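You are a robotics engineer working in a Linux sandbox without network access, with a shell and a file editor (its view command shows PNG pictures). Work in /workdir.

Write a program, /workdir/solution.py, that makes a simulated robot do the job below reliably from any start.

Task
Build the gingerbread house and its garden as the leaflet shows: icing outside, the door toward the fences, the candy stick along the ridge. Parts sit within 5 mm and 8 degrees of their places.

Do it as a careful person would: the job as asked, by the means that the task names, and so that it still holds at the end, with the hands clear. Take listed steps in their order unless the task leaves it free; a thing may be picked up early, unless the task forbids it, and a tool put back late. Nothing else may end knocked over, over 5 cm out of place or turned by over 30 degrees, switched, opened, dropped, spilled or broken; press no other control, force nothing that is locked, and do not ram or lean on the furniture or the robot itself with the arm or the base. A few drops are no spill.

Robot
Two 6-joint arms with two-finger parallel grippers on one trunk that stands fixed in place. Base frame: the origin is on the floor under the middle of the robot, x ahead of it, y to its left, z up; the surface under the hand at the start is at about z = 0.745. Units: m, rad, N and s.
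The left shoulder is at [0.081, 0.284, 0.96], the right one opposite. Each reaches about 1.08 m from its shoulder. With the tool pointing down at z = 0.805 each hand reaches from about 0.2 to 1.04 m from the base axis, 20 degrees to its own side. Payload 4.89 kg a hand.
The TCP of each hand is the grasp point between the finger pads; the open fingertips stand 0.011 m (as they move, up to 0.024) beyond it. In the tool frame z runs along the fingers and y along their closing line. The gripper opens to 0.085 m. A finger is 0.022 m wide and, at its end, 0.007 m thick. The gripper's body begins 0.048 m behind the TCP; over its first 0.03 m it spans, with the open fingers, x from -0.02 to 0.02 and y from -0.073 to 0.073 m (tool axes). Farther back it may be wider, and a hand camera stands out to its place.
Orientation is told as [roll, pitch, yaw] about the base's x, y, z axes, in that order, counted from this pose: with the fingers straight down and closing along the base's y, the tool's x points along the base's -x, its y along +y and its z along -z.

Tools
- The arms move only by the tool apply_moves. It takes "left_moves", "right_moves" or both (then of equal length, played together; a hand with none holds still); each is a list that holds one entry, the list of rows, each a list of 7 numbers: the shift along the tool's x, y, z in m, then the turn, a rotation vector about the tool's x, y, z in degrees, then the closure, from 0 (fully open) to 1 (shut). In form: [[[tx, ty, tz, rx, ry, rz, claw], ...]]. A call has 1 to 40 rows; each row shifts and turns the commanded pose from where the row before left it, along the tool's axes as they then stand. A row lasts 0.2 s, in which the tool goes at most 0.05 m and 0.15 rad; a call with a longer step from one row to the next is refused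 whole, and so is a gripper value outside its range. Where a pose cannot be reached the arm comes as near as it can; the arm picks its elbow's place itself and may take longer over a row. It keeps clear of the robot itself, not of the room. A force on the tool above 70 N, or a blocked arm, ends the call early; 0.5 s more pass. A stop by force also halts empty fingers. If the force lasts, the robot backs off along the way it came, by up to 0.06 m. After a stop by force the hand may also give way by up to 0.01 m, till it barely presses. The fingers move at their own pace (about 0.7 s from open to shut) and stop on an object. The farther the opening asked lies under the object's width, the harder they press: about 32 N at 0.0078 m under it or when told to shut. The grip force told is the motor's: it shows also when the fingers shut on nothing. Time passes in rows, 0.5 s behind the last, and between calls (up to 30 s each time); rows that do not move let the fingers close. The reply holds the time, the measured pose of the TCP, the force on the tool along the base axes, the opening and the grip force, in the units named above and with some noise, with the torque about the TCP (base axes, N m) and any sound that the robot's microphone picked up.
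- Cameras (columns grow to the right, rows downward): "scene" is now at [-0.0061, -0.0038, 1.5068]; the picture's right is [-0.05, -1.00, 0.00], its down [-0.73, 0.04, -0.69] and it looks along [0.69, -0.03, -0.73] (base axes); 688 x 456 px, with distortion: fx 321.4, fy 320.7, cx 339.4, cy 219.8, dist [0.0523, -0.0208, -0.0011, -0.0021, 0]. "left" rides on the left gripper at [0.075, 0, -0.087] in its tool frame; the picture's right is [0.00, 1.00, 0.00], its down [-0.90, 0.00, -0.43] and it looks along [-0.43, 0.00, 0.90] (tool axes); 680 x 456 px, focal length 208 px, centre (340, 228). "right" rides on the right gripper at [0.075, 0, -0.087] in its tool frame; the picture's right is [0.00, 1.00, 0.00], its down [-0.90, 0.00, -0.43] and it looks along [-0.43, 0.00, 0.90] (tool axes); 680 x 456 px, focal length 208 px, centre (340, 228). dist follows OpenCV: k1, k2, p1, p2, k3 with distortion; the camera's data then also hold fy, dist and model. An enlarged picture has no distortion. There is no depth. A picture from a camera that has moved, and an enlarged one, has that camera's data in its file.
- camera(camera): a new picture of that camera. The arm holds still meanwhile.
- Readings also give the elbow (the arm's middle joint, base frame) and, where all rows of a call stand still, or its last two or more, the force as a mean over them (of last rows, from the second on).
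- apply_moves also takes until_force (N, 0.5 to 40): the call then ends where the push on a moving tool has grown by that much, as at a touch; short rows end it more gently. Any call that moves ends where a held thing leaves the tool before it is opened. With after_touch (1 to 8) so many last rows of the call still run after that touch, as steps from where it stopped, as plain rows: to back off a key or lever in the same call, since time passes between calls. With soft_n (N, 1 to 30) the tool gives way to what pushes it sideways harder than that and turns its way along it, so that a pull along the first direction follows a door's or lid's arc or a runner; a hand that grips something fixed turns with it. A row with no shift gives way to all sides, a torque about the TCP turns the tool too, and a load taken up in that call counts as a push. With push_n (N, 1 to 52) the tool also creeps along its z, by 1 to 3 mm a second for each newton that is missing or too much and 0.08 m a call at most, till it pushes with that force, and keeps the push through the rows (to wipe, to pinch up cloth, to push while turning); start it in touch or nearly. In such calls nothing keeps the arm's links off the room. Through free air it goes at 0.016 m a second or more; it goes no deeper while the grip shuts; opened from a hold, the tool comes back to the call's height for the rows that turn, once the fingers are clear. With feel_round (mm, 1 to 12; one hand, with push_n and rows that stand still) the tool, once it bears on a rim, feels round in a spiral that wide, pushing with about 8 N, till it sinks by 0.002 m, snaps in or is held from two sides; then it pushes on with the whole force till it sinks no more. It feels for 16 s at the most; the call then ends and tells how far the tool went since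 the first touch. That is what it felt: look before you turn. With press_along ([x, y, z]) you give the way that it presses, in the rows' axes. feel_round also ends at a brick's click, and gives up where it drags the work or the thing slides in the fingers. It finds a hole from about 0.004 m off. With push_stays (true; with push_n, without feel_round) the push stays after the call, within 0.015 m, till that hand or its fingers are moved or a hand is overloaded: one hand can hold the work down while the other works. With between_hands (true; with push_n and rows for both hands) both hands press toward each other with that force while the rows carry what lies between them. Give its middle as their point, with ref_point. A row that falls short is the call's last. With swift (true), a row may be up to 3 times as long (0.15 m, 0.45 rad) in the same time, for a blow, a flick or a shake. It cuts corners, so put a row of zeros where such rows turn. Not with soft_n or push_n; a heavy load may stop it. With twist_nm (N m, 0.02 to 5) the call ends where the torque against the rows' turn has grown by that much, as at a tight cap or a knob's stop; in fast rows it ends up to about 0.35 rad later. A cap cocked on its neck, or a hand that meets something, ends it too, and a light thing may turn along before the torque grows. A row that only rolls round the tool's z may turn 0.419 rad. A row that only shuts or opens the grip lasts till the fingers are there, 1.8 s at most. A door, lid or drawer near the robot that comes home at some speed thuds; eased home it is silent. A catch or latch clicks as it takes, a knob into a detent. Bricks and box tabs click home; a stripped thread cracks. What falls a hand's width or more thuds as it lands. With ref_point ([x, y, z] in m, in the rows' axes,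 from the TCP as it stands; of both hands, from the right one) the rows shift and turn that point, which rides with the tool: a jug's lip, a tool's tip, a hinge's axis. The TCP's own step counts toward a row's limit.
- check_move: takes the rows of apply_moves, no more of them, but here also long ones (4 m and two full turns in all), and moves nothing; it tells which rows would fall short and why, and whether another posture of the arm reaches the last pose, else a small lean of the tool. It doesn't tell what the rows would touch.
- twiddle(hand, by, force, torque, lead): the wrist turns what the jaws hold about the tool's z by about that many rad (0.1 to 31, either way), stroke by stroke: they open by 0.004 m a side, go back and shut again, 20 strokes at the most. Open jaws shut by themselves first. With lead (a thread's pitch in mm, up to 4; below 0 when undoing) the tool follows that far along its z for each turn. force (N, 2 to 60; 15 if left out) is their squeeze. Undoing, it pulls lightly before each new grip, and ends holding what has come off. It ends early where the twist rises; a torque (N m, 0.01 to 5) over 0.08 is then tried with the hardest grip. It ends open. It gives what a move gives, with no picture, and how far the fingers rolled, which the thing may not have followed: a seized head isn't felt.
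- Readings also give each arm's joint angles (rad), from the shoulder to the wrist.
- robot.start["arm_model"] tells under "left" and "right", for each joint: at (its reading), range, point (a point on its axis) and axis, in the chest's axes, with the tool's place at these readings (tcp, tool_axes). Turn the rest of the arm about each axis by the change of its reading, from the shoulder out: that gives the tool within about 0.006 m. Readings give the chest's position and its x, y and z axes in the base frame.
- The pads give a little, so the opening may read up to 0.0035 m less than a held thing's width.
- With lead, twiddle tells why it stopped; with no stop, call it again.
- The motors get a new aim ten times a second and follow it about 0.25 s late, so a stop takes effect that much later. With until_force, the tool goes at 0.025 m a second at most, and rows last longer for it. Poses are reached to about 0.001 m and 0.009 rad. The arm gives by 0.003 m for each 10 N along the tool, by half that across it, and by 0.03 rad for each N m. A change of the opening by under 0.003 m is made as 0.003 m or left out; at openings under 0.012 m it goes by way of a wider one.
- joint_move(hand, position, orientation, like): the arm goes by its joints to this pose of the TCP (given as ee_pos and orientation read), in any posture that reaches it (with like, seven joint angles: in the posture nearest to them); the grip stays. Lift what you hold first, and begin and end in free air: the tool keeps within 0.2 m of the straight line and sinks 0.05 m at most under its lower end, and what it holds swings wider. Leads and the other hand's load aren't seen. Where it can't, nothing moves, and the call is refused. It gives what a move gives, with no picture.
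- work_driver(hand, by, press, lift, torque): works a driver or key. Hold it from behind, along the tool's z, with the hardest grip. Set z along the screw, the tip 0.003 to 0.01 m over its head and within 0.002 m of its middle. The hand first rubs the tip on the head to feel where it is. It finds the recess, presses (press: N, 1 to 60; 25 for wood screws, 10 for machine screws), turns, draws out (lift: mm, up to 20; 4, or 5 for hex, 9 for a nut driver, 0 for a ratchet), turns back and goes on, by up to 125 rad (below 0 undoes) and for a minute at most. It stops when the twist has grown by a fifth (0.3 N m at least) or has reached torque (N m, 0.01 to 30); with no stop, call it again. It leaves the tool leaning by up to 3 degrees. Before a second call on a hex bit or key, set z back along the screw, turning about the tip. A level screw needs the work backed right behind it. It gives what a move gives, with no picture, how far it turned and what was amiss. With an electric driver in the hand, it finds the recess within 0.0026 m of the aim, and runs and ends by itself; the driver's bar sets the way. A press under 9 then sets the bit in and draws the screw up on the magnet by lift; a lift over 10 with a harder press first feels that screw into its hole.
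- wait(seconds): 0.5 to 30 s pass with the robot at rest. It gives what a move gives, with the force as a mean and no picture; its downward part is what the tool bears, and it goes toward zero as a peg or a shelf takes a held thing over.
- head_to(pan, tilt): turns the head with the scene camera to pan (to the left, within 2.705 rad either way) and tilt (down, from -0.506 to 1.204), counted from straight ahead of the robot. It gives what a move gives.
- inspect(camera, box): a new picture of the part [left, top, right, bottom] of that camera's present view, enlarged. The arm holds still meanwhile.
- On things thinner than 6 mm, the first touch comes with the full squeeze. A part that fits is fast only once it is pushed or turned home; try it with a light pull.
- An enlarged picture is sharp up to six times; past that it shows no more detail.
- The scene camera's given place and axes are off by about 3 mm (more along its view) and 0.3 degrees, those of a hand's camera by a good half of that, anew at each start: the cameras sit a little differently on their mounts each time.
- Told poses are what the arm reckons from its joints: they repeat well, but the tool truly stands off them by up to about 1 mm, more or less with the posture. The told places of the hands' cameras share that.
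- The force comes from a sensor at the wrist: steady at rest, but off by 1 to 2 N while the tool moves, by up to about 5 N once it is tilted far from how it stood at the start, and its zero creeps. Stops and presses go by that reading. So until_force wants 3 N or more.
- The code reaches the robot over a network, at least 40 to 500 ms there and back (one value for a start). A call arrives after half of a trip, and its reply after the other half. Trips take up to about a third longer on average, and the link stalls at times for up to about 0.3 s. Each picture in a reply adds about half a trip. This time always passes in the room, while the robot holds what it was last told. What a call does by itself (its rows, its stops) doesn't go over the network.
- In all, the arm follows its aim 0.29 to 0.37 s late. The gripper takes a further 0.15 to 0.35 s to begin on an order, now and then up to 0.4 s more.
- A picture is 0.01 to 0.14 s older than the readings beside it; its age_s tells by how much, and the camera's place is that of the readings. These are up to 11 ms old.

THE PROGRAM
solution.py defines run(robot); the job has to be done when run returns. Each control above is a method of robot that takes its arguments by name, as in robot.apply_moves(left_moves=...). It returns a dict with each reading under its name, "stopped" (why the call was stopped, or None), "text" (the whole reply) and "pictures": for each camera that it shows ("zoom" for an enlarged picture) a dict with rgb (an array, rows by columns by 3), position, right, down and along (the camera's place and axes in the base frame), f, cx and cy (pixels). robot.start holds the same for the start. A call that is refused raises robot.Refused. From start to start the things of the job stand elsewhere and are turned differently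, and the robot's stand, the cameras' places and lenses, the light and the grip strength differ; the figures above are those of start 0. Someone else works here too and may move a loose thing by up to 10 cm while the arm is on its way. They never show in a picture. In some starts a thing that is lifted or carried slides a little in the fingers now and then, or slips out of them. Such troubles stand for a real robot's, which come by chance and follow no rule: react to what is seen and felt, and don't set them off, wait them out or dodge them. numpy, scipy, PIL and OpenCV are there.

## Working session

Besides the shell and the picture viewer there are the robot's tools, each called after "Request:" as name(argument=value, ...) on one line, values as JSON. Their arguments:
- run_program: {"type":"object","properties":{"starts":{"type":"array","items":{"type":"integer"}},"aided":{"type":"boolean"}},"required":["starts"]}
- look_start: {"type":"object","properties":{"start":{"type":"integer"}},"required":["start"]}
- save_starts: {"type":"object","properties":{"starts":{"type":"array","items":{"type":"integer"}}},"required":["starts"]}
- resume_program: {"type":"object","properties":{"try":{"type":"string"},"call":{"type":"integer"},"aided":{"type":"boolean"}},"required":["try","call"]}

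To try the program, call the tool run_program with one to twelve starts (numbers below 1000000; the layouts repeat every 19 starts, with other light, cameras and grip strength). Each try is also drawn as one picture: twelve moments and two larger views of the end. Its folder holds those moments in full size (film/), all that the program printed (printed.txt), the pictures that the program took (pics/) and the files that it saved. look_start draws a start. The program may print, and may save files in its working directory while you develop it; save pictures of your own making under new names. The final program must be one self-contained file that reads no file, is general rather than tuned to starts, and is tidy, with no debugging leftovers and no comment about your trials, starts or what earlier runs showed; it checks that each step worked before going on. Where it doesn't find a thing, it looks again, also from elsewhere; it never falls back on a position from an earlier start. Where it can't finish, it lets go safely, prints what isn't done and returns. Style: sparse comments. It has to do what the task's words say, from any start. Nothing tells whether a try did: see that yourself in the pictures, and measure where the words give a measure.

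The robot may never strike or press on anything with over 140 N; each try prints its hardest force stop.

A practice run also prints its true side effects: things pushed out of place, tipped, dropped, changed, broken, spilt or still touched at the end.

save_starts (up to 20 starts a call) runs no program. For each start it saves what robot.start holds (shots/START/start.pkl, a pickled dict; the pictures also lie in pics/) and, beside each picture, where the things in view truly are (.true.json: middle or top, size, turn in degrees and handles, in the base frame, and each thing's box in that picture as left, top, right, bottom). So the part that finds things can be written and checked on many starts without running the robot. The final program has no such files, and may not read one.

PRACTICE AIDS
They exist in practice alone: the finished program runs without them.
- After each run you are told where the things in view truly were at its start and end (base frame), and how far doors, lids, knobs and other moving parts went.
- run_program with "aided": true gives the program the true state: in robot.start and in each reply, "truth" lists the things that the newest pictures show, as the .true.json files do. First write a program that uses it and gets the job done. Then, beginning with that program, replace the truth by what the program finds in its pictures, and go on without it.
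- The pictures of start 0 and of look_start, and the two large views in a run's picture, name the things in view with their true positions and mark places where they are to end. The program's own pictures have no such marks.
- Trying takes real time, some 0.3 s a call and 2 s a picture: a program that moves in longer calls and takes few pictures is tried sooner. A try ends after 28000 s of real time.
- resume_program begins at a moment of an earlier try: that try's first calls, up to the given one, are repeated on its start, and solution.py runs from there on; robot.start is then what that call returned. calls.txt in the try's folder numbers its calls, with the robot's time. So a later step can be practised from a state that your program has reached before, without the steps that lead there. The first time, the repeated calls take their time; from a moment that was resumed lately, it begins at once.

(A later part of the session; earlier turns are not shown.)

```bash
cd /workdir; ls; wc -l dev/src/*.py dev/devlib.py; ls runs | tail -12; cat dev/src/a_math.py dev/src/b_shapes.py
```

```text
dev
pics
runs
shots
solution.py
start0
v
   74 dev/src/a_math.py
  225 dev/src/b_shapes.py
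  309 dev/src/c_vision.py
  152 dev/src/d_arm.py
  275 dev/src/e_world.py
  246 dev/src/f_plan.py
  351 dev/src/g_build.py
   38 dev/devlib.py
 1670 total
020_start1
020_start5
021_start0
021_start3
021_start4
021_start5
022_start1
022_start10
022_start6
022_start7
022_start8
022_start9
"""Builds the gingerbread house and its garden in the order of the leaflet."""
from copy import copy
from functools import cached_property, lru_cache

import cv2
import numpy as np
from numpy.linalg import inv
from scipy.ndimage import maximum_filter1d
from scipy.spatial import Delaunay
from scipy.spatial.transform import Rotation

MM = 1e-3
DEG = np.pi / 180
X, Y, Z = np.eye(3)
DOWN = np.diag([-1.0, 1.0, -1.0, 1.0])


# ---------------------------------------------------------------- poses

def frame(R=np.eye(3), p=(0, 0, 0)):
    T = np.eye(4)
    T[:3, :3], T[:3, 3] = R, p
    return T


def shift(x, y=None, z=None):
    return frame(p=x if y is None else (x, y, z))


def turn(axis, angle=1.0):
    return frame(Rotation.from_rotvec(np.asarray(axis, float) * angle).as_matrix())


def carry(T, points):
    return points @ T[:3, :3].T + T[:3, 3]


def to_pose(twist):
    return shift(twist[:3]) @ turn(twist[3:])


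def to_twist(T):
    return np.r_[T[:3, 3], Rotation.from_matrix(T[:3, :3]).as_rotvec()]


def gap(A, B):
    """Distance and angle between two poses."""
    d = to_twist(inv(A) @ B)
    return np.linalg.norm(d[:3]), np.linalg.norm(d[3:])


def unit(v):
    return v / (np.linalg.norm(v, axis=-1, keepdims=True) + 1e-12)


def wrap(angle):
    return (angle + np.pi) % (2 * np.pi) - np.pi


def yaw_of(T):
    return np.arctan2(T[1, 0], T[0, 0])


def swing(a, b):
    """Rotation vector of the shortest turn from direction a to direction b."""
    axis = np.cross(a, b)
    return unit(axis) * np.arctan2(np.linalg.norm(axis), a @ b)


def line(A, B, step, angle_step=0.14):
    """Poses along the straight way from A (left out) to B."""
    d = to_twist(inv(A) @ B)
    n = int(np.ceil(max(np.linalg.norm(d[:3]) / step, np.linalg.norm(d[3:]) / angle_step, 1e-6)))
    return [A @ to_pose(d * k / n) for k in range(1, n + 1)]


# ---------------------------------------------------------------- the kit (sizes in mm)

def at(x, y, z=0, yaw=0):
    return shift(x * MM, y * MM, z * MM) @ turn(Z, yaw * DEG)


def normal_of(face):
    return unit(np.cross(face - face[0], np.roll(face, -1, 0) - face[0]).sum(0))


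def prism(outline, y0, y1):
    """Faces of an anticlockwise outline in x and z, drawn out along y."""
    front, back = (np.array([(x, y, z) for x, z in outline]) * MM for y in (y0, y1))
    rim = [np.array([front[i], front[i - 1], back[i - 1], back[i]]) for i in range(len(front))]
    return [front, back[::-1]] + rim


def block(x0, x1, y0, y1, z0, z1):
    return prism([(x0, z0), (x1, z0), (x1, z1), (x0, z1)], y0, y1)


def box(x0, x1, y0, y1, z0, z1):
    """Pose and half sizes."""
    return at((x0 + x1) / 2, (y0 + y1) / 2, (z0 + z1) / 2), np.array([x1 - x0, y1 - y0, z1 - z0]) * MM / 2


def box_gap(points, boxes):
    """The least distance from the points to the boxes."""
    gaps = [np.linalg.norm(np.maximum(abs(carry(inv(place), points)) - half, 0), axis=1).min(initial=1)
            for place, half in boxes]
    return min(gaps)


def lathe(profile, place=np.eye(4), n=20):
    """Faces of a profile of (radius, z), listed upward, turned about z."""
    a = np.arange(n) * 2 * np.pi / n
    rings = [carry(place, np.c_[r * np.cos(a), r * np.sin(a), np.full(n, z)] * MM) for r, z in profile]
    walls = [np.array([lo[i - 1], lo[i], hi[i], hi[i - 1]])
             for lo, hi in zip(rings, rings[1:]) for i in range(n)]
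    return [rings[0][::-1], rings[-1]] + walls


def mirrored(half):
    return half + [(-x, z) for x, z in half[::-1] if x]


def triangles(face):
    if len(face) == 4:
        return face[[[0, 1, 2], [0, 2, 3]]]
    flat = np.delete(face, np.argmax(abs(normal_of(face))), 1).astype(np.float32) / MM
    keep = [t for t in Delaunay(flat).simplices
            if cv2.pointPolygonTest(flat, tuple(map(float, flat[t].mean(0))), False) > 0]
    return face[np.array(keep)]


def outline_marks(x0, x1, y0, y1, z, inward, colour):
    """Edges of a level rectangle whose inside (inward = 1) or outside (-1) has the colour."""
    c = np.array([(x0, y0, z), (x1, y0, z), (x1, y1, z), (x0, y1, z)]) * MM
    return [(c[i - 1], c[i], Z, Z, inward * np.cross(Z, unit(c[i] - c[i - 1])), TONES[colour], (1, 0, 0))
            for i in range(4)]


class Shape:
    """Triangles that hide, edges that are fitted to pictures, and points on the surface."""

    def __init__(self, pieces, marks=(), fillet=0.0):
        edges, tris = list(marks), []
        for faces, colour in pieces:
            seen = {}
            for face in faces:
                n = normal_of(face)
                tris += [(t, n, colour or "") for t in triangles(face)]
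                for a, b in zip(face, np.roll(face, -1, 0)):
                    key = frozenset((tuple(a.round(6)), tuple(b.round(6))))
                    if key in seen and colour:
                        m = seen[key]
                        radius = fillet if np.cross(n, m) @ unit(b - a) > 0.3 else 0.0
                        edges.append((a, b, n, m, -(n + m), TONES[colour], (0, n @ m < 0.75, radius)))
                    seen[key] = n
        self.tris, self.facing, self.colours = (np.array(column) for column in zip(*tris))
        self.edges = np.array(edges, float).reshape(-1, 7, 3)
        self.corners = np.unique(self.tris.reshape(-1, 3).round(6), axis=0)
        self.middle = (self.corners.min(0) + self.corners.max(0)) / 2
        self.half = self.corners.max(0) - self.middle
        self.radius = np.linalg.norm(self.corners - self.middle, axis=1).max()

    @cached_property
    def surface(self):
        """Points about 2.5 mm apart, and the triangle of each."""
        found = []
        for a, b, c in self.tris:
            n = int(max(np.linalg.norm([a - b, b - c, c - a], axis=1)) / (2 * MM)) + 1
            u, v = np.array(np.triu_indices(n + 1))[:, :, None] / n
            found.append(a + u * (b - a) + (1 - v) * (c - a))
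        owner = np.repeat(np.arange(len(found)), [len(points) for points in found])
        found = np.vstack(found)
        keep = np.unique((found / (2.5 * MM)).round() @ (1, 1e3, 1e6), return_index=True)[1]
        return found[keep], owner[keep]


def boxy(boxes, marks=(), colour=None):
    shape = Shape([([carry(place, face) for face in block(*np.outer(half / MM, (-1, 1)).ravel())], colour)
                   for place, half in boxes], marks)
    shape.boxes = boxes
    return shape


# Directions in (r, g, b) in which each colour stands out from what is around it.
TONES = {"brown": (0.35, 0, -1), "white": (0, 0, 1), "tan": (1, 0, 0), "red": (0.6, -1, 0), "green": (-1, 1, -0.3),
         "pale": (0, 0, 0)}

TABLE, FLOOR = 0.745, 0.751
THICK, BOARD_TOP = 7 * MM, 10 * MM
HEAD_AT, HEAD_RADIUS = 46 * MM, 10.5 * MM
HEAD = [(4.2, -11.5), (7.6, -10), (9.6, -7.8), (10.5, -5)]
HEAD = [(r, 46 + z) for r, z in [(1, -12)] + HEAD + [(r, -z) for r, z in HEAD[::-1]] + [(1, 12)]]
GUMDROP = [(8, 7), (7.7, 14), (7.1, 18.5), (6, 20.4), (4.5, 21)]
MAN_HEAD = [(10.5 * np.cos(a), 56.5 + 10.5 * np.sin(a)) for a in np.arange(-54, 90, 18) * DEG]
OUTLINES = {
    "gable": [(45, 0), (45, 45.4), (51.7, 38.7), (64.5, 51.5), (59.5, 56.5), (53, 50), (0, 103)],
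    "side": [(39, 0), (39, 55)],
    "tree": [(10, 0), (10, 17.5), (25.5, 17.5), (14, 37.5), (20.5, 37.5), (10, 55.5), (14.3, 55.5), (0, 77.7)],
    "man": [(14, 0), (14, 18), (9, 34), (21, 36), (23, 41), (21, 45), (5.5, 46)] + MAN_HEAD + [(0, 67)],
    "fence": [(30, 0), (30, 30), (22.5, 37), (15, 30), (7.5, 37), (0, 30)],
}
SHAPES = {kind: Shape([(prism(mirrored(half), -3.5, 3.5), "brown")], fillet=0.5 * MM)
          for kind, half in OUTLINES.items()}
SHAPES["roof"] = Shape([(block(-36.5, 36.5, -65, 65, 0, 7), "brown")]
                       + [(lathe(GUMDROP, shift(0, y * MM, 0), 14), colour)
                          for y, colour in ((-42, "red"), (0, "green"), (42, "red"))], fillet=0.7 * MM)
SHAPES["candy"] = Shape([(lathe([(6, -55), (6, 55)], turn(X, np.pi / 2)), "white")])
SHAPES["lollipop"] = Shape([(lathe([(2.5, 0), (2.5, 35)]), "pale"), (lathe(HEAD), "red")])


def roof_place(side):
    return at(0, 36.5, 101, 90 - 90 * side) @ turn(Y, 45 * DEG) @ at(38, 0)


# The leaflet's steps: kind, marking, place on the base. Icing is on a part's -y face, and
# the base's -y side is the one with the fences. All boards have z = 0 at FLOOR.
STEPS = [
    [("gable", "door", at(0, -12.5, -2)), ("gable", "window", at(0, 82.5, -2, 180))],
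    [("side", "windows", at(41.5, 35, -2, 90)), ("side", "windows", at(-41.5, 35, -2, -90))],
    [("roof", None, roof_place(1)), ("roof", None, roof_place(-1))],
    [("candy", None, at(0, 35, 107.5))],
    [("tree", None, at(96, 35, -2)), ("tree", None, at(-96, 35, -2))],
    [("man", None, at(42, -50, -2)), ("lollipop", None, at(105, -50, -2)), ("lollipop", None, at(-105, -50, -2))],
    [("fence", None, at(62, -87, -2)), ("fence", None, at(-62, -87, -2))],
]
SLOTS = {
    "base": [(kind, place) for step in STEPS for kind, _, place in step],
    "rack": [("gable", at(-50, 100)), ("gable", at(-50, 35)), ("side", at(-50, -30)), ("side", at(-50, -95)),
             ("tree", at(85, 100)), ("tree", at(85, 35)), ("man", at(85, -30)),
             ("lollipop", at(40, -95)), ("lollipop", at(100, -95))],
    "tray": [("fence", at(-60, -90)), ("fence", at(45, -90)), ("candy", at(103, 45, 14))],
}
RAILS = {"rack": [(-109.5, 118, y - 12, y + 12) for y in (-95, -30, 35, 100)], "tray": [(-110, 95, -102, -78)]}


def slot_marks(slots, colour, play):
    marks = []
    for kind, place in slots:
        if kind in OUTLINES or kind == "lollipop":
            half = np.add((OUTLINES[kind][0][0], 3.5), play) if kind in OUTLINES else (2.85, 2.85)
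            w, d = abs(place[:2, :2] @ half)
            x, y = place[:2, 3] / MM
            marks += outline_marks(x - w, x + w, y - d, y + d, 10, -1, colour)
    return marks


def tray_shape(name, extras):
    rails, slots = RAILS[name], SLOTS[name]
    rims = [(-130, 130, -135, -131), (-130, 130, 131, 135), (-130, -126, -131, 131), (126, 130, -131, 131)]
    boxes = [(-130, 130, -135, 135, -6, 0)] + [(*r, 0, 3) for r in rims] + [(*r, 0, 10) for r in rails] + extras
    marks = outline_marks(-126.1, 126.1, -131.5, 131.5, 3, -1, "tan") + slot_marks(slots, "tan", (1.1, 0.7))
    for rail in rails:
        marks += outline_marks(*rail, 10, 1, "tan")
    return boxy([box(*sides) for sides in boxes], marks)


SHAPES["base"] = boxy([box(-126.4, 126.4, -101.3, 101.3, 0, 10), box(-130, 130, -105, 105, -6, 0)],
                      outline_marks(-126.3, 126.3, -101.3, 101.3, 10, 1, "white")
                      + slot_marks(SLOTS["base"], "white", (0.6, 0.35)))
SHAPES["rack"] = tray_shape("rack", [])
SHAPES["tray"] = tray_shape("tray", [(x, x + 6, y - 5, y + 5, 0, 14) for x in (90.5, 109.5) for y in (4, 86)])
SHAPES["leaflet"] = boxy([(at(0, 0, -6) @ turn(X, 60 * DEG) @ at(0, 148.5), np.array([210, 148.5, 1]) * MM)], (), "white")


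# ---------------------------------------------------------------- the gripper (tool axes)

LENS = np.array([0.075, 0, -0.087])


def fingertip(width):
    """How far the fingertips stand beyond the TCP at an opening."""
    return np.sqrt(0.057 ** 2 - (width / 2 - 0.0058) ** 2) - 0.0327


def gripper_boxes(width):
    """Poses and half sizes of the boxes that make up the gripper, its camera last."""
    h, tip = width / 2 / MM, fingertip(width) / MM
    bars = [((h + 3.75, tip), (h + 3.75, tip - 38), 7.5, 11),
            ((h + 10, tip - 6.5), (h + 10, tip - 46), 6, 7.5),
            ((h + 5, tip - 48), (h + 29.5, tip - 49), 13, 13.5),
            ((h + 9, tip - 37), (13, -83), 13, 19.5),
            ((h + 24, tip - 48), (58 + 0.15 * h, -66 - 0.55 * h), 13, 13.5),
            ((25, -92), (62, -68 - 0.5 * h), 20, 12),
            ((15, -49), (15, -105), 50, 19),
            ((18, -102), (18, -200), 40, 38)]
    boxes = []
    for a, b, thickness, half_x in bars:
        a, b = np.array([0, *a]) * MM, np.array([0, *b]) * MM
        along = unit(b - a)
        place = frame(np.c_[X, np.cross(along, X), along], (a + b) / 2)
        half = np.array([half_x * MM, thickness / 2 * MM, np.linalg.norm(b - a) / 2])
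        boxes += [(place, half), (turn(Z, np.pi) @ place, half)]
    return boxes + [(shift(0.055, 0, -0.116), np.array([0.025, 0.008, 0.011])),
                    (shift(0.081, 0, -0.0996) @ turn(Y, -25.5 * DEG), np.array([0.016, 0.016, 0.0135]))]


@lru_cache
def gripper_shape(width, with_camera=True):
    return boxy(gripper_boxes(width)[:None if with_camera else -2])
```

```bash
cd /workdir; cat dev/src/c_vision.py dev/src/d_arm.py
```

```text
# ---------------------------------------------------------------- fitting shapes to pictures

def slack(mm, deg):
    """Expected error of a pose: along and about its three axes."""
    return np.r_[np.broadcast_to(mm, 3) * MM, np.broadcast_to(deg, 3) * DEG]


class View:
    """One picture, with the parts of the robot that stood in its way."""

    def __init__(self, picture, camera):
        axes = np.array([picture["right"], picture["down"], picture["along"]]).T
        self.told = frame(Rotation.from_matrix(axes).as_matrix(), picture["position"])
        self.camera, self.pose, self.error = camera, self.told @ camera.pose, slack(0.25, 0.04)
        self.f, self.centre = picture["f"], np.array([picture["cx"], picture["cy"]]) - 0.5
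        self.rgb = cv2.GaussianBlur(np.asarray(picture["rgb"], np.float32) / camera.cast, (0, 0), 0.8)
        self.size = np.array(self.rgb.shape[1::-1])
        self.hands, self.balls = [], np.zeros((0, 4))

    def project(self, points):
        q = carry(inv(self.pose), points)
        return self.centre + self.f * q[..., :2] / np.maximum(q[..., 2:], 1e-3)

    def rays(self, uv):
        uv = np.asarray(uv, float)
        return unit(np.append((uv - self.centre) / self.f, np.ones_like(uv[..., :1]), -1)) @ self.pose[:3, :3].T

    def at_height(self, uv, z):
        d, eye = self.rays(uv), self.pose[:3, 3]
        return eye + d * (z - eye[2]) / np.minimum(d[..., 2:], -1e-3)

    def shows(self, uv, margin=2):
        return ((uv > margin) & (uv < self.size - 1 - margin)).all(-1)

    def colours(self, uv):
        grid = np.asarray(uv, np.float32).reshape(len(uv), -1, 2)
        found = cv2.remap(self.rgb, grid, None, cv2.INTER_LINEAR, borderMode=cv2.BORDER_REPLICATE)
        return found.reshape(*uv.shape[:-1], 3)

    def sees(self, points, blockers):
        eye = self.pose[:3, 3]
        seen = self.shows(self.project(points), 3) & ((points - eye) @ self.pose[:3, 2] > 0.02)
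        seen[seen] = ~hidden(eye, points[seen], [*blockers, *self.hands], self.balls)
        return seen


def has_colour(rgb, colour):
    r, g, b = np.moveaxis(np.log(rgb + 4), -1, 0)
    rg, gb = r - g, g - b
    if colour == "red":
        return (rg > 0.62) & (gb < 0.28)
    if colour == "green":
        return (rg < -0.22) & (gb > 0.18)
    if colour == "brown":
        return (rg > 0.33) & (rg < 0.9) & (gb > 0.3) & (rg + gb > 0.76)
    if colour == "blue":
        return (rg + gb < 0) & (rg > -0.3)
    return (abs(rg) < 0.17) & (abs(gb) < 0.19) & (g > np.log(70))


class Body:
    """A shape at a pose, with the error that the pose may have about a pivot in its own frame."""

    def __init__(self, shape, pose, error=slack(0, 0), pivot=None):
        self.shape, self.pose, self.error = shape, pose, error
        self.pivot = np.eye(4) if pivot is None else pivot
        self.score, self.count, self.spread = 0.0, 0, error

    @property
    def middle(self):
        return carry(self.pose, self.shape.middle)

    @property
    def corners(self):
        return carry(self.pose, self.shape.corners)


def hidden(eye, points, bodies, balls=np.zeros((0, 4))):
    rays = points - eye
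    out = (np.linalg.norm(np.cross(unit(rays)[:, None], balls[:, :3] - eye), axis=2) < balls[:, 3]).any(1)
    ranges = np.linalg.norm(rays, axis=1)
    for body in bodies:
        middle = body.middle - eye
        near = np.flatnonzero(~out & (np.linalg.norm(np.cross(rays, middle), axis=1) < body.shape.radius * ranges))
        if len(near):
            tris = carry(body.pose, body.shape.tris) - eye
            tris = tris[np.einsum("ij,ij->i", body.shape.facing @ body.pose[:3, :3].T, tris[:, 0]) < -1e-5]
            tris = tris[abs(np.linalg.det(tris)) > 1e-14]
            w = np.einsum("nk,tkj->jnt", rays[near], np.linalg.inv(tris), optimize=True)
            out[near] = ((w.min(0) >= 0) & (w.sum(0) > 1 + 0.8 * MM / ranges[near, None])).any(1)
    return out


def edge_samples(view, body, blockers, spacing):
    """Points on the body's edges that the view shows, their normals in the picture, and tones."""
    eye = carry(inv(body.pose), view.pose[:3, 3])
    a, b, n1, n2, inward, tone, flags = body.shape.edges.transpose(1, 0, 2)
    sight = unit(eye - (a + b) / 2)
    f1, f2 = (n1 * sight).sum(1), (n2 * sight).sum(1)
    outline = f1 * f2 < 0
    crease = (np.minimum(f1, f2) > 0.12) & (flags[:, :2].any(1))
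    ends = np.stack([carry(body.pose, a), carry(body.pose, b)])
    length = np.linalg.norm(np.diff(view.project(ends), axis=0)[0], axis=1)
    ahead = (carry(inv(view.pose), ends)[..., 2] > 0.02).all(0)
    count = np.where((outline | crease) & ahead & (length > 2.5), np.clip(length / spacing, 1, 80).round(), 0)
    e = np.repeat(np.arange(len(a)), count.astype(int))
    t = (np.arange(len(e)) - np.searchsorted(e, e) + 0.5) / count[e]
    local = a[e] + t[:, None] * (b - a)[e]
    keep = view.sees(carry(body.pose, local), blockers)
    e, local = e[keep], local[keep]

    # A rounded edge shows where the line of sight grazes it, or at the middle of its rounding.
    out = unit(n1 + n2)[e]
    graze = unit(np.cross((b - a)[e], eye - local))
    graze *= np.sign((graze * out).sum(1))[:, None]
    depth = 1 / np.maximum((out * n1[e]).sum(1), 0.7)
    local = local + flags[e, 2:] * (np.where(outline[e, None], graze, out) - out * depth[:, None])

    uv = view.project(carry(body.pose, local))
    along = unit(view.project(carry(body.pose, local + 1e-4 * unit(b - a)[e])) - uv)
    normal = np.c_[-along[:, 1], along[:, 0]]
    side = view.project(carry(body.pose, local + 1e-4 * unit(inward[e]))) - uv
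    normal *= np.where((normal * side).sum(1) < 0, -1, 1)[:, None]
    return carry(body.pose, local), uv, normal, tone[e] * (outline[e] | (flags[e, 0] > 0))[:, None]


def edge_strength(view, uv, normal, tone, reach):
    """How strongly the picture changes across each sample's edge, from -reach to reach pixels."""
    steps = np.arange(-reach - 1, reach + 2)[None, :, None]
    along = np.c_[normal[:, 1], -normal[:, 0]][:, None]
    lanes = [view.colours(uv[:, None] + steps * normal[:, None] + k * along) for k in (-1.5, 0, 1.5)]
    profile = sum(lanes) / 3
    change = (profile[:, 2:] - profile[:, :-2]) / 2
    strength = np.linalg.norm(change, axis=2)
    strength -= 0.7 * np.linalg.norm(lanes[2] - lanes[0], axis=2)[:, 1:-1] / 3
    agree = (unit(change) * unit(tone)[:, None]).sum(2)
    strength *= np.where(tone.any(1)[:, None], np.clip(0.4 + 3 * agree, 0, 1), 1)
    return np.maximum(strength, 0)


def edge_peaks(strength):
    """Offsets and weights (0 to 1) of the local maxima; the weight is 0 where there is none."""
    lo, mid, hi = strength[:, :-2], strength[:, 1:-1], strength[:, 2:]
    curve = np.minimum(lo - 2 * mid + hi, -1e-6)
    offset = np.arange(mid.shape[1]) - mid.shape[1] // 2 + np.clip((lo - hi) / (2 * curve), -0.5, 0.5)
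    return offset, ((mid >= lo) & (mid > hi)) * np.clip((mid - 1.5) / (mid + 6), 0, 1)


def pixel_rates(view, points, normal, pivot):
    """Pixels along the normals per unit twist of the points about the pivot."""
    q = carry(inv(view.pose), points)
    g = np.c_[normal, -(normal * q[:, :2]).sum(1) / q[:, 2]] * (view.f / q[:, 2:])
    g = g @ view.pose[:3, :3].T @ pivot[:3, :3]
    return np.c_[g, np.cross(carry(inv(pivot), points), g)]


def moved(pose, pivot, twist):
    return pivot @ to_pose(twist) @ inv(pivot) @ pose


def search(views, body, blockers):
    """The twist within the body's error at which its edges meet the pictures' edges best."""
    tables = []
    for view in views:
        points, uv, normal, tone = edge_samples(view, body, [body, *blockers], 7)
        if len(uv) > 5:
            pick = np.linspace(0, len(uv) - 1, min(len(uv), 350)).astype(int)
            rates = pixel_rates(view, points[pick], normal[pick], body.pose @ body.pivot) * body.error
            span = np.percentile(np.linalg.norm(rates, axis=1), 80)
            reach = int(np.clip(2.5 * span, 4, 90))
            weights = edge_peaks(edge_strength(view, uv[pick], normal[pick], tone[pick], reach + 1))[1]
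            tables.append((rates, np.pad(weights, ((0, 0), (1, 1))), span))
    if not tables:
        return np.zeros(6)
    rng = np.random.default_rng(0)
    tries = rng.normal(size=(4000, 6))
    for scale in (0.3, 0.2, 0.12, 0.07, 0.04):
        score, total = 0, 0
        for rates, weights, span in tables:
            width = max(1, int(round(span * scale)))
            table = sum(maximum_filter1d(weights, 2 * w + 1, axis=1) for w in (width, width // 2))
            table[:, [0, -1]] = table.mean()
            index = np.clip((tries @ rates.T).round().astype(int) + table.shape[1] // 2, 0, table.shape[1] - 1)
            score = score + table[np.arange(len(table)), index].sum(1)
            total += len(table)
        best = tries[np.argsort(0.004 * (tries ** 2).sum(1) - score / total)[:60]]
        tries = np.vstack([best, np.repeat(best, 25, 0) + scale * rng.normal(size=(1500, 6))])
    return best[0] * body.error


def refine(views, bodies, blockers=(), cameras=(), first=(), widths=(2.5, 1.6, 1.0, 0.8)):
    """Moves the bodies, the views and the cameras' mounts, each within its error, till the edges agree."""
    things = [*bodies, *cameras, *views]
    span = {thing: slice(6 * k, 6 * k + 6) for k, thing in enumerate(things)}
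    starts = {thing: thing.pose for thing in things}
    pivots = {**starts, **{body: body.pose @ body.pivot for body in bodies}}
    error = np.concatenate([thing.error for thing in things]) + 1e-9
    x = np.r_[first, np.zeros(len(error) - len(first))]
    info = np.diag(error ** -2)

    def place():
        for thing in things:
            thing.pose = moved(starts[thing], pivots[thing], x[span[thing]])
        for view in views:
            if view.camera in cameras:
                view.pose = view.pose @ to_pose(x[span[view.camera]])

    for width in widths:
        place()
        rows = []
        for view in views:
            for k, body in enumerate(bodies):
                points, uv, normal, tone = edge_samples(view, body, [*bodies, *blockers], 5)
                if len(uv):
                    rates = np.zeros((len(uv), len(x)))
                    rates[:, span[body]] = pixel_rates(view, points, normal, pivots[body])
                    rates[:, span[view]] = -pixel_rates(view, points, normal, pivots[view])
                    if view.camera in cameras:
                        rates[:, span[view.camera]] = rates[:, span[view]]
                    grain = np.hypot(0.8, 0.2 * MM * view.f / np.linalg.norm(points - view.pose[:3, 3], axis=1))
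                    peaks = edge_peaks(edge_strength(view, uv, normal, tone, int(5 * width) + 2))
                    rows.append((rates, *peaks, grain, np.full(len(uv), k)))
        if not rows:
            break
        rates, offset, weight, grain, owner = (np.concatenate(column) for column in zip(*rows))
        step = np.zeros(len(x))
        for _ in range(8):
            miss = (offset - (rates @ step)[:, None]) / grain[:, None]
            match = weight * np.exp(-0.5 * (miss / width) ** 2)
            pick = np.arange(len(match)), match.argmax(1)
            w = match[pick] / (2 * grain) ** 2
            info = rates.T @ (rates * w[:, None]) + np.diag(error ** -2)
            pull = rates.T @ (w * offset[pick]) - x / error ** 2
            step = error * np.linalg.solve(info * np.outer(error, error), pull * error)
        x += step
        agree = (weight > 0.12) & (abs(miss) < 1.3)
        for k, body in enumerate(bodies):
            body.count = int((owner == k).sum())
            body.score = agree[owner == k].any(1).sum() / max(body.count, 8)
    place()
    spread = error * np.sqrt(np.diag(np.linalg.inv(info * np.outer(error, error))))
    for body in bodies:
        body.spread = spread[span[body]]


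def locate(views, body, blockers=()):
    """Fits one body, leaving the views where they are."""
    fixed = [copy(view) for view in views]
    for view in fixed:
        view.error = slack(0.1, 0.015)
    refine(fixed, [body], blockers, first=search(views, body, blockers))
    return body


def colour_match(views, body, blockers=()):
    """The share of the body's visible surface that has its colour, averaged over its colours."""
    local, owner = body.shape.surface
    pick = np.random.default_rng(0).permutation(len(local))[:900]
    points, owner = carry(body.pose, local[pick]), owner[pick]
    facing, colours = body.shape.facing[owner] @ body.pose[:3, :3].T, body.shape.colours[owner]
    telling = (colours != "brown") | (facing[:, 2] < 0.5)  # lit from above, gingerbread looks like the table
    hits = {}
    for view in views:
        seen = telling & ((facing * unit(view.pose[:3, 3] - points)).sum(1) > 0.25)
        seen[seen] = view.sees(points[seen], [body, *blockers])
        for colour in set(colours[seen]):
            rgb = view.colours(view.project(points[seen & (colours == colour)]))
            hits.setdefault(colour, []).extend(has_colour(rgb, colour))
    shares = [np.mean(found) for found in hits.values() if len(found) > 3]
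    return np.mean(shares) if shares else 0.0


class Camera:
    """Its pose is the correction from where the camera is told to be to where it is."""

    def __init__(self, robot, name, picture, arms):
        self.robot, self.name, self.arms = robot, name, arms
        self.arm = next((arm for arm in arms if arm.name == name), None)
        self.pose, self.cast = np.eye(4), np.ones(3, np.float32)
        self.error = slack((2, 2, 2.5), 0.2) if self.arm else slack((3, 3, 5), 0.3)
        self.whole = View(picture, self)
        self.mount = inv(self.arm.pose) @ self.whole.told if self.arm else None

    def balance(self, views, base):
        """Scales the colours so that the base's top is the same white for every camera."""
        top = carry(base.pose, np.mgrid[-0.11:0.11:0.01, -0.09:0.09:0.01, 0.01:0.011].reshape(3, -1).T)
        rgb = np.vstack([view.colours(view.project(top))[view.sees(top, [])] for view in views])
        cast = np.percentile(rgb, 65, axis=0).astype(np.float32) / 215
        self.cast = self.cast * cast
        for view in views:
            view.rgb /= cast

    def look(self, points):
        """An enlarged picture that takes in the points."""
        if self.arm:
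            self.whole.pose = self.arm.pose @ self.mount
        size = self.whole.size
        uv = np.clip(self.whole.project(points), 0, size)
        half = np.clip(max(np.ptp(uv, axis=0) / size) * 0.53, 1 / 12, 0.5) * size
        centre = np.clip((uv.min(0) + uv.max(0)) / 2, half, size - half)
        box = [int(round(side)) for side in (*(centre - half), *(centre + half))]
        picture = self.robot.inspect(camera=self.name, box=box)["pictures"]["zoom"]
        view = View(picture, self)
        view.hands = [Body(gripper_shape(round(arm.width / 0.004) * 0.004, arm is not self.arm), arm.pose)
                      for arm in self.arms]
        view.balls = np.vstack([view.balls] + [arm.balls(arm.pose) for arm in self.arms if not self.arm])
        return view


# ---------------------------------------------------------------- an arm

UPPER_ARM, FOREARM, WRIST_ASIDE, WRIST_LINK, HAND = 0.425, 0.392, 0.134, 0.1, 0.242
STRETCH, SPIN, OPEN = 0.811, 2.98, 0.085


class Trouble(Exception):
    """A step did not go as planned."""


class Arm:
    """A posture is the wrist's place, then its pitch, its sideways bend and its spin."""

    def __init__(self, robot, name):
        self.robot, self.name = robot, name
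        self.side = 1 if name == "left" else -1
        self.shoulder = np.array([0.06, 0.42 * self.side, 0.96])
        self.home = at(490, 440 * self.side, 1100, 26 * self.side) @ turn(X, -32 * DEG * self.side) @ DOWN
        self.read(robot.start)
        self.opening, self.load, self.grasp, self.hold = OPEN, None, None, None

    def read(self, reply):
        angles, position = reply[self.name + "_orientation"], reply[self.name + "_ee_pos"]
        self.pose = frame(Rotation.from_euler("xyz", angles).as_matrix(), position) @ DOWN
        self.width = reply[self.name + "_grip_width"]
        self.squeeze = reply[self.name + "_grip_force"]
        self.force = np.array(reply.get(self.name + "_mean force", reply[self.name + "_ft_force"]))

    def axes(self, wrist):
        x, y, _ = wrist - self.shoulder
        pan = np.arctan2(y, x) + self.side * np.arcsin(min(WRIST_ASIDE / np.hypot(x, y), 1))
        return np.array([np.cos(pan), np.sin(pan), 0]), np.array([-np.sin(pan), np.cos(pan), 0])

    def posture(self, T):
        x, z = T[:3, 0], T[:3, 2]
        wrist = T[:3, 3] - HAND * z
        out, across = self.axes(wrist)
        link = unit(np.cross(z, across))
        return np.r_[wrist, np.arctan2(-link[2], link @ out), np.arccos(np.clip(z @ across, -1, 1)),
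                     np.arctan2(x @ np.cross(link, z), -x @ link)]

    def pose_of(self, q):
        out, across = self.axes(q[:3])
        link = np.cos(q[3]) * out - np.sin(q[3]) * Z
        z = np.cos(q[4]) * across + np.sin(q[4]) * np.cross(across, link)
        x = np.sin(q[5]) * np.cross(link, z) - np.cos(q[5]) * link
        return frame(np.c_[x, np.cross(z, x), z], q[:3] + HAND * z)

    def span(self, q):
        """From the shoulder to the forearm's end: outward and upward."""
        v = q[:3] - self.shoulder
        return np.array([v @ self.axes(q[:3])[0] - WRIST_LINK * np.cos(q[3]), v[2] + WRIST_LINK * np.sin(q[3])])

    def spare(self, T):
        """Reach to spare at a pose; negative where the arm cannot take it."""
        q = self.posture(T)
        span = self.span(q)
        if abs(q[5]) > SPIN or not 0.3 < q[4] < 2.8 or not -2.0 < q[3] < 1.1 or span[0] < 0.2:
            return -1.0
        return STRETCH - np.linalg.norm(span)

    def drawn_in(self, q, spare=0.002):
        """The posture, moved toward the shoulder as far as the reach asks."""
        q = q.copy()
        for _ in range(3):
            out, up = self.span(q)
            excess = out - np.sqrt(max((STRETCH - spare) ** 2 - up ** 2, 0.1))
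            q[:3] -= max(excess, 0) * unit((q[:3] - self.shoulder) * (1, 1, 0))
        return q

    def balls(self, T):
        """Centres and radii of balls that fill the arm from its elbow to its hand."""
        q = self.posture(T)
        out, across = self.axes(q[:3])
        inward, span = -self.side * across, self.span(q)
        reach = min(np.linalg.norm(span), STRETCH)
        lean = np.arctan2(*span) - np.arccos((UPPER_ARM ** 2 + reach ** 2 - FOREARM ** 2) / (2 * UPPER_ARM * reach))
        elbow = self.shoulder + UPPER_ARM * (np.sin(lean) * out + np.cos(lean) * Z)
        end = self.shoulder + span[0] * out + span[1] * Z
        knee = end + WRIST_ASIDE * inward
        link, z = unit(q[:3] - knee), T[:3, 2]
        links = [(elbow, end, 14), (end - 0.03 * inward, knee, 6), (knee - 0.03 * link, q[:3], 5),
                 (q[:3] - 0.03 * z, q[:3] + 0.08 * z, 5)]
        centres = np.vstack([np.linspace(a, b, count) for a, b, count in links])
        return np.c_[centres, np.full(len(centres), 0.05)]

    def follow(self, poses, **options):
        """Plays the poses as rows; tells whether a stop ended them early."""
        claw = float(np.clip(1 - self.opening / OPEN, 0, 1))
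        for k in range(0, len(poses), 40):
            way = [self.pose] + poses[k:k + 40]
            steps = [to_twist(inv(a) @ b) for a, b in zip(way, way[1:])]
            rows = [[*map(float, d[:3]), *map(float, d[3:] / DEG), claw] for d in steps]
            reply = self.robot.apply_moves(**{self.name + "_moves": [rows]}, **options)
            self.read(reply)
            log(self, reply, options)  # DEV
            if reply["stopped"]:
                return True
            distance, angle = gap(way[-1], self.pose)
            if any("out of reach" in key for key in reply) or distance > 0.012 or angle > 0.05:
                raise Trouble("the arm fell short")
        return False

    def go(self, T, step=0.04, **options):
        return self.follow(line(self.pose, T, step), **options)

    def lower(self, T, point, step, **options):
        """Brings a point of the tool over its place at pose T, and down to it; small turns would jolt it."""
        way = carry(T, point) - carry(self.pose, point)
        across = int(np.hypot(*way[:2]) / 0.004) + 1
        n = max(int(abs(way[2]) / step) + 1, across)
        shares = [(min(k / across, 1), min(k / across, 1), k / n) for k in range(1, n + 1)]
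        return self.follow([shift(way * share) @ self.pose for share in shares + [1] * 3], **options)

    def rise(self, height, step=0.004):
        return self.go(self.pose_of(self.drawn_in(self.posture(raised(self.pose, height)), 0)), step)

    def turn_to(self, T, within=0.009):
        if gap(self.pose, T)[1] > within:
            self.go(T, 0.008, until_force=5)

    def grip(self, opening):
        self.opening = opening
        self.follow([self.pose])

    def pinch(self, opening):
        """Closes on a thing; a biscuit is dented by the full squeeze, so it is asked just under its thickness."""
        if opening != THICK:
            return self.grip(opening)
        self.grip(THICK)
        for under in np.arange(0.9, 2.2, 0.15) * MM:
            self.grip(THICK + 0.004)
            self.grip(THICK - under)
            if self.squeeze > 1.7:
                return

    def holds(self):
        if self.squeeze < 0.7:
            self.read(self.robot.wait(seconds=0.5))
        return self.squeeze >= 0.7

    def sweep(self, postures):
        """Poses along straight lines between postures, short enough for rows."""
        poses = []
        for a, b in zip(postures, postures[1:]):
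            fine = [self.pose_of(a + (b - a) * t) for t in np.linspace(0, 1, 7)]
            worst = np.max([gap(A, B) for A, B in zip(fine, fine[1:])], axis=0) * 6
            n = int(np.ceil(max(worst / (0.042, 0.13)) - 0.02))
            poses += [self.pose_of(a + (b - a) * k / n) for k in range(1, n + 1)]
        return poses
```

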